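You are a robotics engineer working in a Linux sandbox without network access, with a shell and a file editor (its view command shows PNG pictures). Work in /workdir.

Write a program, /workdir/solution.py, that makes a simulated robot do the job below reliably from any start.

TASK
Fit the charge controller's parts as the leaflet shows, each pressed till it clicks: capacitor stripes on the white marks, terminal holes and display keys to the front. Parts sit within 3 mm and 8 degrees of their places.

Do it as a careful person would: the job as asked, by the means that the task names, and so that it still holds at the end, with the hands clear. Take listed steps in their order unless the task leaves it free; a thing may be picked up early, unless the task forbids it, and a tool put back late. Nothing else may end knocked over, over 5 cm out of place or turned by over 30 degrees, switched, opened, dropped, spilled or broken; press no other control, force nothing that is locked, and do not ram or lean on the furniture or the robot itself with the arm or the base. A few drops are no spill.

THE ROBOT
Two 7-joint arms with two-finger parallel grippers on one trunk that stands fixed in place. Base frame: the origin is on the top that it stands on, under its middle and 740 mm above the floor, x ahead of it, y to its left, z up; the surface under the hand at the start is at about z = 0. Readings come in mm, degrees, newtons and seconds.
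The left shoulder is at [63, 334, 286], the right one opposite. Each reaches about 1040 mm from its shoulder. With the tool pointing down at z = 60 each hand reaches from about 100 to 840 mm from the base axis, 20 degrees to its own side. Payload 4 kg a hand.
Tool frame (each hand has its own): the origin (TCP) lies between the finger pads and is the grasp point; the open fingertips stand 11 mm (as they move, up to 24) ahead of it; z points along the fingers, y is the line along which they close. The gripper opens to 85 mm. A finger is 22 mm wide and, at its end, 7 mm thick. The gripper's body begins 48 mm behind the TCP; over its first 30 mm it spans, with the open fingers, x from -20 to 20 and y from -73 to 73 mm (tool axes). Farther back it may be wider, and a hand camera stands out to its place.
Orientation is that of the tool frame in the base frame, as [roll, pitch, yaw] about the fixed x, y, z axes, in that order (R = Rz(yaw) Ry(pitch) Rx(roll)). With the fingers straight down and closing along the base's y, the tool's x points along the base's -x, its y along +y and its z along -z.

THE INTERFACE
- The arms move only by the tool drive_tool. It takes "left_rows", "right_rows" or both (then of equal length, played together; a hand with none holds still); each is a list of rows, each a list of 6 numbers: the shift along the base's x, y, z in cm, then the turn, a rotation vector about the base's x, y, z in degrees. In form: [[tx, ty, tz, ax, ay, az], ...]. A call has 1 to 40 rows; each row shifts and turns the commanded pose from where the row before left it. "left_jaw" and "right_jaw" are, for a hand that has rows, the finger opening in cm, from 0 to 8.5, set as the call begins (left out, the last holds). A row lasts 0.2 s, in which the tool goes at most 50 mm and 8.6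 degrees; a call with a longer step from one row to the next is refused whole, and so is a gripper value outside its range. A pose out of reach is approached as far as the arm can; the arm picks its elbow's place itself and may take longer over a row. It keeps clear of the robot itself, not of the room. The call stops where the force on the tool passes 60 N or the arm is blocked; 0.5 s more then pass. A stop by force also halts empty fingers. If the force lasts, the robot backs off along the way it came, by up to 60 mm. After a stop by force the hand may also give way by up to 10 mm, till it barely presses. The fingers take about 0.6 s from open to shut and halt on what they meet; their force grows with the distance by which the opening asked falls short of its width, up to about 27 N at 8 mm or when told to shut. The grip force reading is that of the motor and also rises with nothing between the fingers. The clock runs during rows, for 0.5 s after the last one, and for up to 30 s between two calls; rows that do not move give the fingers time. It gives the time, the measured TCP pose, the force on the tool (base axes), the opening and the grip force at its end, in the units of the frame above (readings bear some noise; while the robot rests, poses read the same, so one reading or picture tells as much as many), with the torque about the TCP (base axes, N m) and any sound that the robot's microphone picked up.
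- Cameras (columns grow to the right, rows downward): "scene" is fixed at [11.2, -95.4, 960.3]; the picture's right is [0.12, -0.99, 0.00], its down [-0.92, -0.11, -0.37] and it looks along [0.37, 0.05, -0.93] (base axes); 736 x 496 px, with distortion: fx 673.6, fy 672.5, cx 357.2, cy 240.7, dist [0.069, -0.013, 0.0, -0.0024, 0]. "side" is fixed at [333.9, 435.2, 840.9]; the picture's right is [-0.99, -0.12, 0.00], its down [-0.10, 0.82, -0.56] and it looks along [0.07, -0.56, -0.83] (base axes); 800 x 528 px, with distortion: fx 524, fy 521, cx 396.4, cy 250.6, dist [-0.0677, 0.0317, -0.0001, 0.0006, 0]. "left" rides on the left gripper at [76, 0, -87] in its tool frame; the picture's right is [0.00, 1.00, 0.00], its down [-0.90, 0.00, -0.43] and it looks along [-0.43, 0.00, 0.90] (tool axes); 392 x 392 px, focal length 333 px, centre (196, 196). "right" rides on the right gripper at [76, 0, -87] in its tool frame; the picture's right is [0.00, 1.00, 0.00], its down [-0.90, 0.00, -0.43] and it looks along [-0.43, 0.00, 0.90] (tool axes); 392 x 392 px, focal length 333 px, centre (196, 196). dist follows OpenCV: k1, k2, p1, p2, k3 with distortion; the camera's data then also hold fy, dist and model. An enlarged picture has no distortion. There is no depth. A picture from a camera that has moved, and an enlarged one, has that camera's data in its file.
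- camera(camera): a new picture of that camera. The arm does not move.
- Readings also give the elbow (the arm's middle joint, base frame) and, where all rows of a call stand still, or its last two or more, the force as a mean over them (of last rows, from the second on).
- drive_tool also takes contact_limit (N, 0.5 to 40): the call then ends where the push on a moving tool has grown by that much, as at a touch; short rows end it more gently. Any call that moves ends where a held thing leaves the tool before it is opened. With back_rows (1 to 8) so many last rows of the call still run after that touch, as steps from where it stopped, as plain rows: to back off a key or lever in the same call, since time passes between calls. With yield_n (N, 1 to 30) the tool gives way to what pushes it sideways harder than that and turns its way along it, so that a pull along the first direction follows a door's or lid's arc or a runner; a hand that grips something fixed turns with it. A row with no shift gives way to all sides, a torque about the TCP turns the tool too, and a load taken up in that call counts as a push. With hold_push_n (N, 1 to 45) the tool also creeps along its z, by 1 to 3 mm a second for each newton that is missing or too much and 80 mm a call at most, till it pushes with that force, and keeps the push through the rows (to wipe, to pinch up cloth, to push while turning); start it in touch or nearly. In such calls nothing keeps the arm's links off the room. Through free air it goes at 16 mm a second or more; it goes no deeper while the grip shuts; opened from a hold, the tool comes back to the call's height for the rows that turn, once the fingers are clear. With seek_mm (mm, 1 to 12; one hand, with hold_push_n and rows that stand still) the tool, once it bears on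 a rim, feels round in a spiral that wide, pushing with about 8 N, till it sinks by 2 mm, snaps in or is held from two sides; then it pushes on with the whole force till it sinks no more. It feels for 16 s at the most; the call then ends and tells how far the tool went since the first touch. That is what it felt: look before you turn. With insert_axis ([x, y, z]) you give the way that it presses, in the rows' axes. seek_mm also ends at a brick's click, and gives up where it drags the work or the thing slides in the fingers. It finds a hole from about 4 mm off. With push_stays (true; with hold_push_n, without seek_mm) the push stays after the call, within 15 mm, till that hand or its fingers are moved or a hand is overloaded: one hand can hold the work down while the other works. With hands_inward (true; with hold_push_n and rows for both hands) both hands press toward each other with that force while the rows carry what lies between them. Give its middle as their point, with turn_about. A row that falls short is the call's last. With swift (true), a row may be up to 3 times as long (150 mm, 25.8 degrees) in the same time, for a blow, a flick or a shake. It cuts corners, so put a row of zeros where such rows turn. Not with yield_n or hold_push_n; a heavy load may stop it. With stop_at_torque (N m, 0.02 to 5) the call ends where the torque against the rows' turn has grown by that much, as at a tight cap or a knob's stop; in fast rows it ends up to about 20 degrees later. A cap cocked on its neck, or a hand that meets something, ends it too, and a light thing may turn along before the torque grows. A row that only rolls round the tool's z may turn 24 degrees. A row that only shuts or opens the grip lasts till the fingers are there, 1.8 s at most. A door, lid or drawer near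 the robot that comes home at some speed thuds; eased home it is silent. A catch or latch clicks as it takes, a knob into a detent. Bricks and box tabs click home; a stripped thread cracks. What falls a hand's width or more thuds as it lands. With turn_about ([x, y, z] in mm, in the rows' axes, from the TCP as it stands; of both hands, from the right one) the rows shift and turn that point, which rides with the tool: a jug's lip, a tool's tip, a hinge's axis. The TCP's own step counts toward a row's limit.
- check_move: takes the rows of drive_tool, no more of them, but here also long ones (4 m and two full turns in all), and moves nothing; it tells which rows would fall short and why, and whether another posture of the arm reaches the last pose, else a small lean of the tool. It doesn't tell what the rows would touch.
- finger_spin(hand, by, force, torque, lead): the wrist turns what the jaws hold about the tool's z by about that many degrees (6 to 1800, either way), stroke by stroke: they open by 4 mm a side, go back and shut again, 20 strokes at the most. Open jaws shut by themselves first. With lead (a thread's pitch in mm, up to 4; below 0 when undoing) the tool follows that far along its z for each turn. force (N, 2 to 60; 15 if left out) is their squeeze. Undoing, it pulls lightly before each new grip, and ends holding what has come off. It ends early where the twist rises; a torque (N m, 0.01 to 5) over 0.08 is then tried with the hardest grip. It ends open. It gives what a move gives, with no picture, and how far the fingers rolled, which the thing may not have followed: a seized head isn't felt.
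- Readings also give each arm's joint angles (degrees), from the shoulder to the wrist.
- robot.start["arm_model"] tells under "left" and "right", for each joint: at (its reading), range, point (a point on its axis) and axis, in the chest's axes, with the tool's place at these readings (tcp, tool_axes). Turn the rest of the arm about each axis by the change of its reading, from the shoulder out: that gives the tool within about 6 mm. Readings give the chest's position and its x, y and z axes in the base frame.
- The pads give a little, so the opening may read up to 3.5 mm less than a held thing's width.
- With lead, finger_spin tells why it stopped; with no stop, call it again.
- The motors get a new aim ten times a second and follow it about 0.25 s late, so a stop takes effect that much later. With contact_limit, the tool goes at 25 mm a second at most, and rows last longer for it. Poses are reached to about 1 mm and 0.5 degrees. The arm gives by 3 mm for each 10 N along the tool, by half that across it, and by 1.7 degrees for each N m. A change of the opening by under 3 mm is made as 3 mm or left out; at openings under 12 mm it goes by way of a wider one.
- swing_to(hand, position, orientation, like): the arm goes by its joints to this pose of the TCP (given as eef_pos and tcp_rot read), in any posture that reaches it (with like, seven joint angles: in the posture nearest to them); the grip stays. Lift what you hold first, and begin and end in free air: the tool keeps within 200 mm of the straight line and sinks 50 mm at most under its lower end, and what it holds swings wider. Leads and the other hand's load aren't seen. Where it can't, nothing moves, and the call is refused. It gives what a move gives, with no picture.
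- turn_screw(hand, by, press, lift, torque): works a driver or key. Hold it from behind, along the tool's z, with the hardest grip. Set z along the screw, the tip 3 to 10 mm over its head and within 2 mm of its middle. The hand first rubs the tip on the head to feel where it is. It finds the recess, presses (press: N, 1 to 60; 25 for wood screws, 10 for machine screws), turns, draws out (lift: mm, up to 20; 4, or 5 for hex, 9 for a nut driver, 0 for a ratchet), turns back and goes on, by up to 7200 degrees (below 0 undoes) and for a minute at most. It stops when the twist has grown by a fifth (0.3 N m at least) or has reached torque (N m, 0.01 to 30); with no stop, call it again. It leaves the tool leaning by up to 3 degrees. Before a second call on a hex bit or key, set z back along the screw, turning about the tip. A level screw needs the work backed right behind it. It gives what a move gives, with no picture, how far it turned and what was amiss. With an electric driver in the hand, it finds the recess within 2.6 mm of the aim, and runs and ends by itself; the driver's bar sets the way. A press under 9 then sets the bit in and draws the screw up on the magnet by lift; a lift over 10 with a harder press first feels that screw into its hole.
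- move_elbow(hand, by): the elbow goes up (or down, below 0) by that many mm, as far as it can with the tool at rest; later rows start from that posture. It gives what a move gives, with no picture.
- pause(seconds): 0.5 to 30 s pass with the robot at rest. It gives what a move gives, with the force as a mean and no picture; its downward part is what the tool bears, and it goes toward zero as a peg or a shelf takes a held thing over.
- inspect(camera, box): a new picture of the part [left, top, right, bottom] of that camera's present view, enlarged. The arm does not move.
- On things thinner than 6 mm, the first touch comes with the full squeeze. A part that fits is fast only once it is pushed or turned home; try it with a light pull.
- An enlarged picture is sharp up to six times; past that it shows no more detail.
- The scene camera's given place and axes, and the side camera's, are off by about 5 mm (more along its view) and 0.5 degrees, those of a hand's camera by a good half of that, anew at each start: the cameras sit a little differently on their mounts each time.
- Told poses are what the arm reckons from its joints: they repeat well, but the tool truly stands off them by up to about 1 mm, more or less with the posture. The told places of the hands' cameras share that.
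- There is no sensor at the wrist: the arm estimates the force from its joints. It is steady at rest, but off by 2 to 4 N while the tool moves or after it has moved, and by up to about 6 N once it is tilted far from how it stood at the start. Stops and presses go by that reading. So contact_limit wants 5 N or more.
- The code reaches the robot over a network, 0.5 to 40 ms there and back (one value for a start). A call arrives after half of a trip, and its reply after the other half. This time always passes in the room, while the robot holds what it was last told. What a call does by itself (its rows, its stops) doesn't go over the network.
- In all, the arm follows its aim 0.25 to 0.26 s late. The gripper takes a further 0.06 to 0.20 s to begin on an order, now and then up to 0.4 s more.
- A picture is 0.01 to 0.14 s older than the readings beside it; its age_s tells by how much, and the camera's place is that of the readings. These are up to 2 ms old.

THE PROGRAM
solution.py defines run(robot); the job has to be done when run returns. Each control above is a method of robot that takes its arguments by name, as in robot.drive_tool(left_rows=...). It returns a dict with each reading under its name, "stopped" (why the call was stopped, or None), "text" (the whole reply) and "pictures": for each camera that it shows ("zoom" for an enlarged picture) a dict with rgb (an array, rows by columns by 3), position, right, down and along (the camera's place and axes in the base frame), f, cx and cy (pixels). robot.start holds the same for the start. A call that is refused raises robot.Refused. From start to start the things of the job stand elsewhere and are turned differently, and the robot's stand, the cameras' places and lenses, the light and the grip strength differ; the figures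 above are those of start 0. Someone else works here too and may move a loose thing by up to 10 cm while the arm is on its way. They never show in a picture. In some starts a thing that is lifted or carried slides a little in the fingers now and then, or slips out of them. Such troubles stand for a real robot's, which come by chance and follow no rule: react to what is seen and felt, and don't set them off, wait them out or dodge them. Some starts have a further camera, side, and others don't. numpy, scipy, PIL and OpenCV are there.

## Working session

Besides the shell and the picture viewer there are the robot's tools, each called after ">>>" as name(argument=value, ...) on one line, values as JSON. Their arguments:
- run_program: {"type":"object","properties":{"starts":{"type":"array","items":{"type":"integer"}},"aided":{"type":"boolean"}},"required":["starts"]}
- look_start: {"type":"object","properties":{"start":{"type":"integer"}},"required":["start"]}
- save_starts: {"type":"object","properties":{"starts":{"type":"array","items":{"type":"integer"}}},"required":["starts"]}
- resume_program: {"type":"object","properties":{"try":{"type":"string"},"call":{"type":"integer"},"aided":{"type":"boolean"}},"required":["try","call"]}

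Start 0 reads:
clock: 0.0
left_eef_pos: [459.7, 10.0, 365.0]
left_tcp_rot: [-180.0, 0.0, -179.9]
left_force: [0.0, 0.0, 0.0]
left_moment: [0.0, 0.0, 0.0]
left_opening: 85.3
left_gripper_force: 0.0
left_joint angles: [36.9, 28.2, -3.1, 58.6, 1.4, 93.2, 140.4]
left_elbow: [222.0, 215.0, 657.0]
right_eef_pos: [474.0, -393.2, 289.5]
right_tcp_rot: [-180.0, 0.0, -179.9]
right_force: [0.0, 0.0, 0.0]
right_moment: [0.0, 0.0, 0.0]
right_opening: 85.3
right_gripper_force: 0.1
right_joint angles: [34.4, 23.7, 63.2, 92.1, -21.6, 77.5, -148.4]
right_elbow: [209.0, -238.0, 669.2]
chest position: [0.1, -0.1, 285.6]
chest axes: [[1.0, 0.0004, 0.0], [-0.0004, 1.0, 0.0], [0.0, 0.0, 1.0]]
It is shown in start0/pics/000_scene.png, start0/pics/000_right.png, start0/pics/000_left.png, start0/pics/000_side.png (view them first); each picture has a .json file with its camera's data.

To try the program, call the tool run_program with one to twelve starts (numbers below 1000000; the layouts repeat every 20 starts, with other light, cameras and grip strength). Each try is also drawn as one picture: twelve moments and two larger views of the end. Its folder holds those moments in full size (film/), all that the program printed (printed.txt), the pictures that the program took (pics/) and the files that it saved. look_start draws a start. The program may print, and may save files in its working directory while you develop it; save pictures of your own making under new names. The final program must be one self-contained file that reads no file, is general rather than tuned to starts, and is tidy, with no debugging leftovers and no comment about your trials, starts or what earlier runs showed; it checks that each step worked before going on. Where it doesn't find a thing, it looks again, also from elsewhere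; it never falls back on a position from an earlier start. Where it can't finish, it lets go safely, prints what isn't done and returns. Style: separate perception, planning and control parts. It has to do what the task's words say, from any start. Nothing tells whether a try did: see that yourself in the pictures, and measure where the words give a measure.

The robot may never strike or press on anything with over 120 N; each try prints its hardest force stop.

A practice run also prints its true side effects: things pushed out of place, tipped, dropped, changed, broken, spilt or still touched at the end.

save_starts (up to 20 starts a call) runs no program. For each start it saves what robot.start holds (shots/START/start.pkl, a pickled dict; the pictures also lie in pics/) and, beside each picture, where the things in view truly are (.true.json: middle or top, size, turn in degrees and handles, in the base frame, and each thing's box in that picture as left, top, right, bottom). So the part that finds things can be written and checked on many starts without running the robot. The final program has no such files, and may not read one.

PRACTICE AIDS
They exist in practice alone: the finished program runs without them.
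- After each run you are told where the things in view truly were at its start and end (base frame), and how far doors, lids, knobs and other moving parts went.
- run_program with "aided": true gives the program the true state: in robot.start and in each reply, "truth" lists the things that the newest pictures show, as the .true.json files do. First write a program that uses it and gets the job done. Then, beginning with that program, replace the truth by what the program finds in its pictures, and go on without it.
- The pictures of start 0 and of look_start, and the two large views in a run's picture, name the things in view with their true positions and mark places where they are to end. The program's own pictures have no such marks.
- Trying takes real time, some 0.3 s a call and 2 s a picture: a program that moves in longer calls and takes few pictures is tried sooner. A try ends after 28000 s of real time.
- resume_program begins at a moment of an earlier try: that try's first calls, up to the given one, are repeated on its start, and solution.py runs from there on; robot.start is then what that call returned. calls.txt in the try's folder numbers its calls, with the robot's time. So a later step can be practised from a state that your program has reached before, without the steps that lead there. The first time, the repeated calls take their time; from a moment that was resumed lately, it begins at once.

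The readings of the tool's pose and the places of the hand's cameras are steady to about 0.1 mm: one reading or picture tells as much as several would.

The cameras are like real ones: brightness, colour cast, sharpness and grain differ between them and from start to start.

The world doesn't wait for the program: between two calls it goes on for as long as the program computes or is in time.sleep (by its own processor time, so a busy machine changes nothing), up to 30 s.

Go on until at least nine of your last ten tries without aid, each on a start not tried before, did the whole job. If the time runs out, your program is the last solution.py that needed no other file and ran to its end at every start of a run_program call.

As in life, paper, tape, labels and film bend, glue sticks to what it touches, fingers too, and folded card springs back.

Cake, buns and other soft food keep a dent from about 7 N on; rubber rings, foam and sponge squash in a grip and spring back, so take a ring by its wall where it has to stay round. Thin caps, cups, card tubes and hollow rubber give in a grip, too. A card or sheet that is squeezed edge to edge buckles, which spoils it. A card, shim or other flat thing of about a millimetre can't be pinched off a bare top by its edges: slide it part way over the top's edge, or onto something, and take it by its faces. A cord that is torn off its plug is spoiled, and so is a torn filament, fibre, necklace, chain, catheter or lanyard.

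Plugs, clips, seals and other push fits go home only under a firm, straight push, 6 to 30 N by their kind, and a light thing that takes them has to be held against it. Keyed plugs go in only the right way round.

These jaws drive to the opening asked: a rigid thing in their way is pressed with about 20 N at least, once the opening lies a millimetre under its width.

```bash
cd /workdir; ls -laR . | head -50; cat start0/pics/*.json; nproc; free -g; python3 -c "import cv2, scipy, numpy; print(cv2.__version__, scipy.__version__, numpy.__version__)"
```

```text
.:
total 16
drwxr-xr-x  4 agent agent 4096 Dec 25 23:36 .
drwxr-xr-x 22 root  root  4096 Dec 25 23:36 ..
drwxr-xr-x  2 agent agent 4096 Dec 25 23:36 pics
drwxr-xr-x  3 agent agent 4096 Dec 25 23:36 start0

./pics:
total 8
drwxr-xr-x 2 agent agent 4096 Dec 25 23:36 .
drwxr-xr-x 4 agent agent 4096 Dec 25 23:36 ..

./start0:
total 12
drwxr-xr-x 3 agent agent 4096 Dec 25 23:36 .
drwxr-xr-x 4 agent agent 4096 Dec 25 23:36 ..
drwxr-xr-x 2 agent agent 4096 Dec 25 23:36 pics

./start0/pics:
total 1484
drwxr-xr-x 2 agent agent   4096 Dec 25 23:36 .
drwxr-xr-x 3 agent agent   4096 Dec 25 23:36 ..
-rw-r--r-- 1 agent agent    192 Jan  1  1970 000_left.json
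-rw-r--r-- 1 agent agent 200529 Jan  1  1970 000_left.png
-rw-r--r-- 1 agent agent    191 Jan  1  1970 000_right.json
-rw-r--r-- 1 agent agent 174141 Jan  1  1970 000_right.png
-rw-r--r-- 1 agent agent    267 Jan  1  1970 000_scene.json
-rw-r--r-- 1 agent agent 456832 Jan  1  1970 000_scene.png
-rw-r--r-- 1 agent agent    275 Jan  1  1970 000_side.json
-rw-r--r-- 1 agent agent 658224 Jan  1  1970 000_side.png
{"position": [382.0, 9.9, 451.4], "right": [-0.0012, 1.0, -0.0016], "down": [0.9031, 0.0018, 0.4294], "along": [0.4294, -0.0009, -0.9031], "f": 333.2, "cx": 196.0, "cy": 196.0, "age_s": 0.027}{"position": [397.3, -392.4, 374.7], "right": [-0.0019, 1.0, -0.0015], "down": [0.9029, 0.0023, 0.43], "along": [0.43, -0.0005, -0.9029], "f": 333.2, "cx": 196.0, "cy": 196.0, "age_s": 0.025}{"position": [11.2, -95.4, 960.3], "right": [0.1238, -0.9923, 0.0], "down": [-0.9204, -0.1149, -0.3738], "along": [0.371, 0.0463, -0.9275], "f": 673.6, "cx": 357.2, "cy": 240.7, "fy": 672.5, "dist": [0.069, -0.013, 0.0, -0.0024, 0], "model": "radial", "age_s": 0.039}{"position": [333.9, 435.2, 840.9], "right": [-0.9922, -0.1244, 0.0], "down": [-0.1028, 0.8197, -0.5635], "along": [0.0701, -0.5591, -0.8261], "f": 524.0, "cx": 396.4, "cy": 250.6, "fy": 521.0, "dist": [-0.0677, 0.0317, -0.0001, 0.0006, 0], "model": "radial", "age_s": 0.048}2
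               total        used        free      shared  buff/cache   available
Mem:               3           0           3           0           0           3
Swap:              0           0           0
4.12.0 1.16.1 2.3.5
```

View /workdir/start0/pics/000_scene.png

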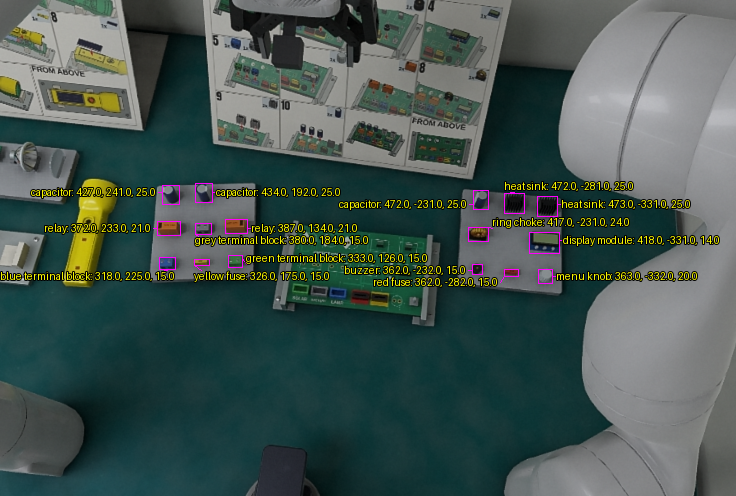

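View /workdir/start0/pics/000_right.png

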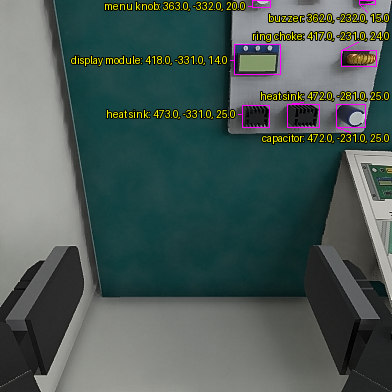

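View /workdir/start0/pics/000_left.png

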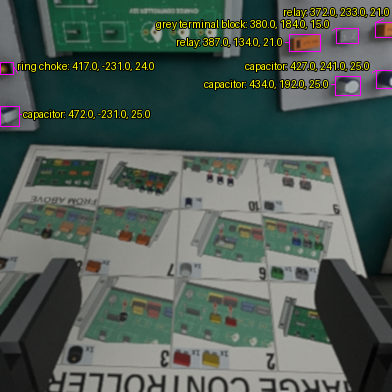

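View /workdir/start0/pics/000_side.png

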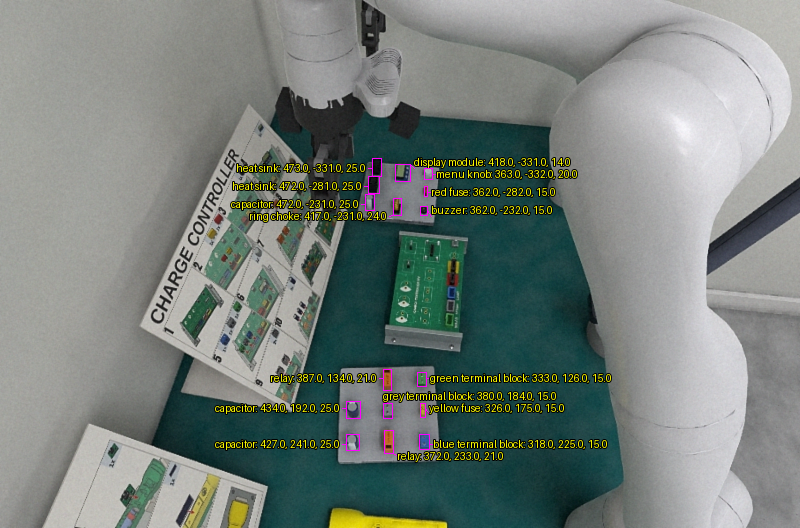

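>>> save_starts(starts=[0,1,2,3,4,5,6,7,8,9,10,11,12,13,14,15,16,17,18,19])

```text
shots/0: start.pkl, pics/000_scene.true.json, pics/000_right.true.json, pics/000_left.true.json, pics/000_side.true.json
shots/1: start.pkl, pics/000_scene.true.json, pics/000_right.true.json, pics/000_left.true.json, pics/000_side.true.json
shots/2: start.pkl, pics/000_scene.true.json, pics/000_right.true.json, pics/000_left.true.json, pics/000_side.true.json
shots/3: start.pkl, pics/000_scene.true.json, pics/000_right.true.json, pics/000_left.true.json, pics/000_side.true.json
shots/4: start.pkl, pics/000_scene.true.json, pics/000_right.true.json, pics/000_left.true.json, pics/000_side.true.json
shots/5: start.pkl, pics/000_scene.true.json, pics/000_right.true.json, pics/000_left.true.json, pics/000_side.true.json
shots/6: start.pkl, pics/000_scene.true.json, pics/000_right.true.json, pics/000_left.true.json, pics/000_side.true.json
shots/7: start.pkl, pics/000_scene.true.json, pics/000_right.true.json, pics/000_left.true.json, pics/000_side.true.json
shots/8: start.pkl, pics/000_scene.true.json, pics/000_right.true.json, pics/000_left.true.json, pics/000_side.true.json
shots/9: start.pkl, pics/000_scene.true.json, pics/000_right.true.json, pics/000_left.true.json, pics/000_side.true.json
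shots/10: start.pkl, pics/000_scene.true.json, pics/000_right.true.json, pics/000_left.true.json, pics/000_side.true.json
shots/11: start.pkl, pics/000_scene.true.json, pics/000_right.true.json, pics/000_left.true.json, pics/000_side.true.json
shots/12: start.pkl, pics/000_scene.true.json, pics/000_right.true.json, pics/000_left.true.json, pics/000_side.true.json
shots/13: start.pkl, pics/000_scene.true.json, pics/000_right.true.json, pics/000_left.true.json, pics/000_side.true.json
shots/14: start.pkl, pics/000_scene.true.json, pics/000_right.true.json, pics/000_left.true.json, pics/000_side.true.json
shots/15: start.pkl, pics/000_scene.true.json, pics/000_right.true.json, pics/000_left.true.json, pics/000_side.true.json
shots/16: start.pkl, pics/000_scene.true.json, pics/000_right.true.json, pics/000_left.true.json, pics/000_side.true.json
shots/17: start.pkl, pics/000_scene.true.json, pics/000_right.true.json, pics/000_left.true.json, pics/000_side.true.json
shots/18: start.pkl, pics/000_scene.true.json, pics/000_right.true.json, pics/000_left.true.json, pics/000_side.true.json
shots/19: start.pkl, pics/000_scene.true.json, pics/000_right.true.json, pics/000_left.true.json, pics/000_side.true.json
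```

```bash
cd /workdir; ls shots/0 shots/0/pics; cat shots/0/pics/000_scene.true.json; python3 -c "
import pickle
s=pickle.load(open('shots/0/start.pkl','rb'))
for k,v in s.items():
    if k=='pictures':
        for c,p in v.items(): print(c,{a:(b if a!='rgb' else b.shape) for a,b in p.items()})
    else: print(k,':',v)
"
python3 -c "
import cv2,numpy as np
for b in range(4):
    ims=[cv2.imread(f'shots/{i}/pics/000_scene.png') for i in range(b*6,min(20,b*6+6))]
    ims=[cv2.resize(i,(736,496)) for i in ims]
    while len(ims)<6: ims.append(np.zeros_like(ims[0]))
    cv2.imwrite(f'pics/m{b}.png',np.vstack([np.hstack(ims[i:i+2]) for i in (0,2,4)]))
"
```

```text
shots/0:
pics
start.pkl

shots/0/pics:
000_left.json
000_left.png
000_left.true.json
000_right.json
000_right.png
000_right.true.json
000_scene.json
000_scene.png
000_scene.true.json
000_side.json
000_side.png
000_side.true.json
{"time_s": 0.0, "things": [{"name": "red fuse", "centre": [362.0, -282.0, 15.0], "size": [19.0, 5.0, 19.0], "yaw": -90.0, "tilt": 0, "foot_top_z": [6.0, 25.0], "box": [504, 269, 518, 276]}, {"name": "yellow fuse", "centre": [326.0, 175.0, 15.0], "size": [19.0, 5.0, 19.0], "yaw": -81.0, "tilt": 0, "foot_top_z": [6.0, 25.0], "box": [194, 259, 209, 265]}, {"name": "buzzer", "centre": [362.0, -232.0, 15.0], "size": [14.0, 14.0, 14.0], "yaw": -90.0, "tilt": 0, "foot_top_z": [8.0, 22.0], "box": [472, 264, 482, 274]}, {"name": "display module", "centre": [418.0, -331.0, 14.0], "size": [44.0, 28.0, 15.0], "yaw": -90.0, "tilt": 0, "foot_top_z": [6.0, 21.0], "box": [529, 232, 559, 253]}, {"name": "green terminal block", "centre": [333.0, 126.0, 15.0], "size": [20.0, 13.0, 22.0], "yaw": 99.0, "tilt": 0, "foot_top_z": [5.0, 26.0], "box": [228, 255, 242, 267]}, {"name": "grey terminal block", "centre":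 [380.0, 184.0, 15.0], "size": [20.0, 13.0, 22.0], "yaw": -81.0, "tilt": 0, "foot_top_z": [5.0, 26.0], "box": [195, 223, 211, 234]}, {"name": "blue terminal block", "centre": [318.0, 225.0, 15.0], "size": [20.0, 13.0, 22.0], "yaw": -81.0, "tilt": 0, "foot_top_z": [5.0, 26.0], "box": [159, 257, 175, 269]}, {"name": "menu knob", "centre": [363.0, -332.0, 20.0], "size": [17.0, 17.0, 15.0], "yaw": -90.0, "tilt": 0, "foot_top_z": [12.0, 27.0], "box": [538, 269, 552, 283]}, {"name": "relay", "centre": [372.0, 233.0, 21.0], "size": [29.0, 13.0, 26.0], "yaw": -81.0, "tilt": 0, "foot_top_z": [8.0, 34.0], "box": [157, 221, 180, 235]}, {"name": "relay", "centre": [387.0, 134.0, 21.0], "size": [29.0, 13.0, 26.0], "yaw": 99.0, "tilt": 0, "foot_top_z": [8.0, 34.0], "box": [225, 219, 247, 233]}, {"name": "ring choke", "centre": [417.0, -231.0, 24.0], "size": [26.0, 14.0, 34.0], "yaw": -90.0, "tilt": 0, "foot_top_z": [8.0, 41.0], "box": [468, 227, 488, 241]}, {"name": "heat sink", "centre": [472.0, -281.0, 25.0], "size": [24.0, 18.0, 26.0], "yaw": -90.0, "tilt": 0, "foot_top_z": [12.0, 38.0], "box": [504, 193, 524, 213]}, {"name": "heat sink", "centre": [473.0, -331.0, 25.0], "size": [24.0, 18.0, 26.0], "yaw": -90.0, "tilt": 0, "foot_top_z": [12.0, 38.0], "box": [537, 196, 557, 216]}, {"name": "capacitor", "centre": [427.0, 241.0, 25.0], "size": [18.0, 18.0, 34.0], "yaw": -81.0, "tilt": 0, "foot_top_z": [8.0, 42.0], "box": [162, 185, 179, 204]}, {"name": "capacitor", "centre": [434.0, 192.0, 25.0], "size": [18.0, 18.0, 34.0], "yaw": 99.0, "tilt": 0, "foot_top_z": [8.0, 42.0], "box": [195, 183, 212, 202]}, {"name": "capacitor", "centre": [472.0, -231.0, 25.0], "size": [18.0, 18.0, 34.0], "yaw": -90.0, "tilt": 0, "foot_top_z": [8.0, 42.0], "box": [473, 190, 488, 209]}]}stopped : None
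text : clock: 0.0
left_eef_pos: [459.7, 10.0, 365.0]
left_tcp_rot: [-180.0, 0.0, -179.9]
left_force: [0.0, 0.0, 0.0]
left_moment: [0.0, 0.0, 0.0]
left_opening: 85.3
left_gripper_force: 0.0
left_joint angles: [36.9, 28.2, -3.1, 58.6, 1.4, 93.2, 140.4]
left_elbow: [222.0, 215.0, 657.0]
right_eef_pos: [474.0, -393.2, 289.5]
right_tcp_rot: [-180.0, 0.0, -179.9]
right_force: [0.0, 0.0, 0.0]
right_moment: [0.0, 0.0, 0.0]
right_opening: 85.3
right_gripper_force: 0.1
right_joint angles: [34.4, 23.7, 63.2, 92.1, -21.6, 77.5, -148.4]
right_elbow: [209.0, -238.0, 669.2]
chest position: [0.1, -0.1, 285.6]
chest axes: [[1.0, 0.0004, 0.0], [-0.0004, 1.0, 0.0], [0.0, 0.0, 1.0]]
clock : 0.0
left_eef_pos : [459.7, 10.0, 365.0]
left_tcp_rot : [-180.0, 0.0, -179.9]
left_force : [0.0, 0.0, 0.0]
left_moment : [0.0, 0.0, 0.0]
left_opening : 85.3
left_gripper_force : 0.0
left_joint angles : [36.9, 28.2, -3.1, 58.6, 1.4, 93.2, 140.4]
left_elbow : [222.0, 215.0, 657.0]
right_eef_pos : [474.0, -393.2, 289.5]
right_tcp_rot : [-180.0, 0.0, -179.9]
right_force : [0.0, 0.0, 0.0]
right_moment : [0.0, 0.0, 0.0]
right_opening : 85.3
right_gripper_force : 0.1
right_joint angles : [34.4, 23.7, 63.2, 92.1, -21.6, 77.5, -148.4]
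right_elbow : [209.0, -238.0, 669.2]
chest position : [0.1, -0.1, 285.6]
chest axes : [[1.0, 0.0004, 0.0], [-0.0004, 1.0, 0.0], [0.0, 0.0, 1.0]]
scene {'position': array([ 11.2, -95.4, 960.3]), 'right': array([ 0.1238, -0.9923,  0.    ]), 'down': array([-0.9204, -0.1149, -0.3738]), 'along': array([ 0.371 ,  0.0463, -0.9275]), 'f': 673.6, 'cx': 357.2, 'cy': 240.7, 'fy': 672.5, 'dist': array([ 0.069 , -0.013 ,  0.    , -0.0024,  0.    ]), 'model': 'radial', 'age_s': 0.039, 'rgb': (496, 736, 3)}
right {'position': array([ 397.3, -392.4,  374.7]), 'right': array([-0.0019,  1.    , -0.0015]), 'down': array([0.9029, 0.0023, 0.43  ]), 'along': array([ 4.300e-01, -5.000e-04, -9.029e-01]), 'f': 333.2, 'cx': 196.0, 'cy': 196.0, 'age_s': 0.025, 'rgb': (392, 392, 3)}
left {'position': array([382. ,   9.9, 451.4]), 'right': array([-0.0012,  1.    , -0.0016]), 'down': array([0.9031, 0.0018, 0.4294]), 'along': array([ 4.294e-01, -9.000e-04, -9.031e-01]), 'f': 333.2, 'cx': 196.0, 'cy': 196.0, 'age_s': 0.027, 'rgb': (392, 392, 3)}
side {'position': array([333.9, 435.2, 840.9]), 'right': array([-0.9922, -0.1244,  0.    ]), 'down': array([-0.1028,  0.8197, -0.5635]), 'along': array([ 0.0701, -0.5591, -0.8261]), 'f': 524.0, 'cx': 396.4, 'cy': 250.6, 'fy': 521.0, 'dist': array([-0.0677,  0.0317, -0.0001,  0.0006,  0.    ]), 'model': 'radial', 'age_s': 0.048, 'rgb': (528, 800, 3)}
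arm_model : {'left': {'at': [36.9, 28.23, -3.12, 58.59, 1.45, 93.21, 140.38], 'range': [[-175.0, 175.0], [-126.0, 126.0], [-175.0, 175.0], [2.0, 145.0], [-175.0, 175.0], [-117.0, 117.0], [-175.0, 175.0]], 'point': [[60.0, 330.0, -128.3], [63.2, 334.3, 0.0], [146.6, 279.6, 185.4], [222.2, 215.0, 370.9], [378.5, 77.5, 382.8], [459.9, 10.0, 388.7], [459.8, 9.8, 221.2]], 'axis': [[0.0, 0.0, -1.0], [0.6005, 0.7997, 0.0], [0.3783, -0.2841, 0.881], [0.6379, 0.7697, -0.0258], [0.7696, -0.636, 0.0561], [0.6371, 0.7708, -0.0005], [-0.0002, -0.0005, -1.0]], 'slides': [False, False, False, False, False, False, False], 'tcp': [459.7, 9.7, 79.2], 'tool_axes': [[-1.0, -0.0008, 0.0002], [-0.0008, 1.0, -0.0005], [-0.0002, -0.0005, -1.0]]}, 'right': {'at': [34.44, 23.74, 63.16, 92.08, -21.59, 77.54, -148.44], 'range': [[-175.0, 175.0], [-126.0, 126.0], [-175.0, 175.0], [2.0, 145.0], [-175.0, 175.0], [-117.0, 117.0], [-175.0, 175.0]], 'point': [[60.0, -330.0, -128.3], [63.0, -334.4, 0.0], [136.5, -291.8, 192.6], [209.0, -238.6, 382.9], [385.3, -339.6, 335.8], [473.6, -393.4, 313.0], [473.8, -393.4, 145.6]], 'axis': [[0.0, 0.0, 1.0], [-0.5655, 0.8247, 0.0], [-0.3321, -0.2277, -0.9153], [0.4182, 0.8343, -0.3593], [-0.8328, 0.5101, 0.2149], [0.5223, 0.8528, 0.0001], [-0.0008, 0.0004, 1.0]], 'slides': [False, False, False, False, False, False, False], 'tcp': [473.9, -393.4, 3.5], 'tool_axes': [[-1.0, -0.0012, -0.0008], [-0.0012, 1.0, -0.0004], [0.0008, -0.0004, -1.0]]}}
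```

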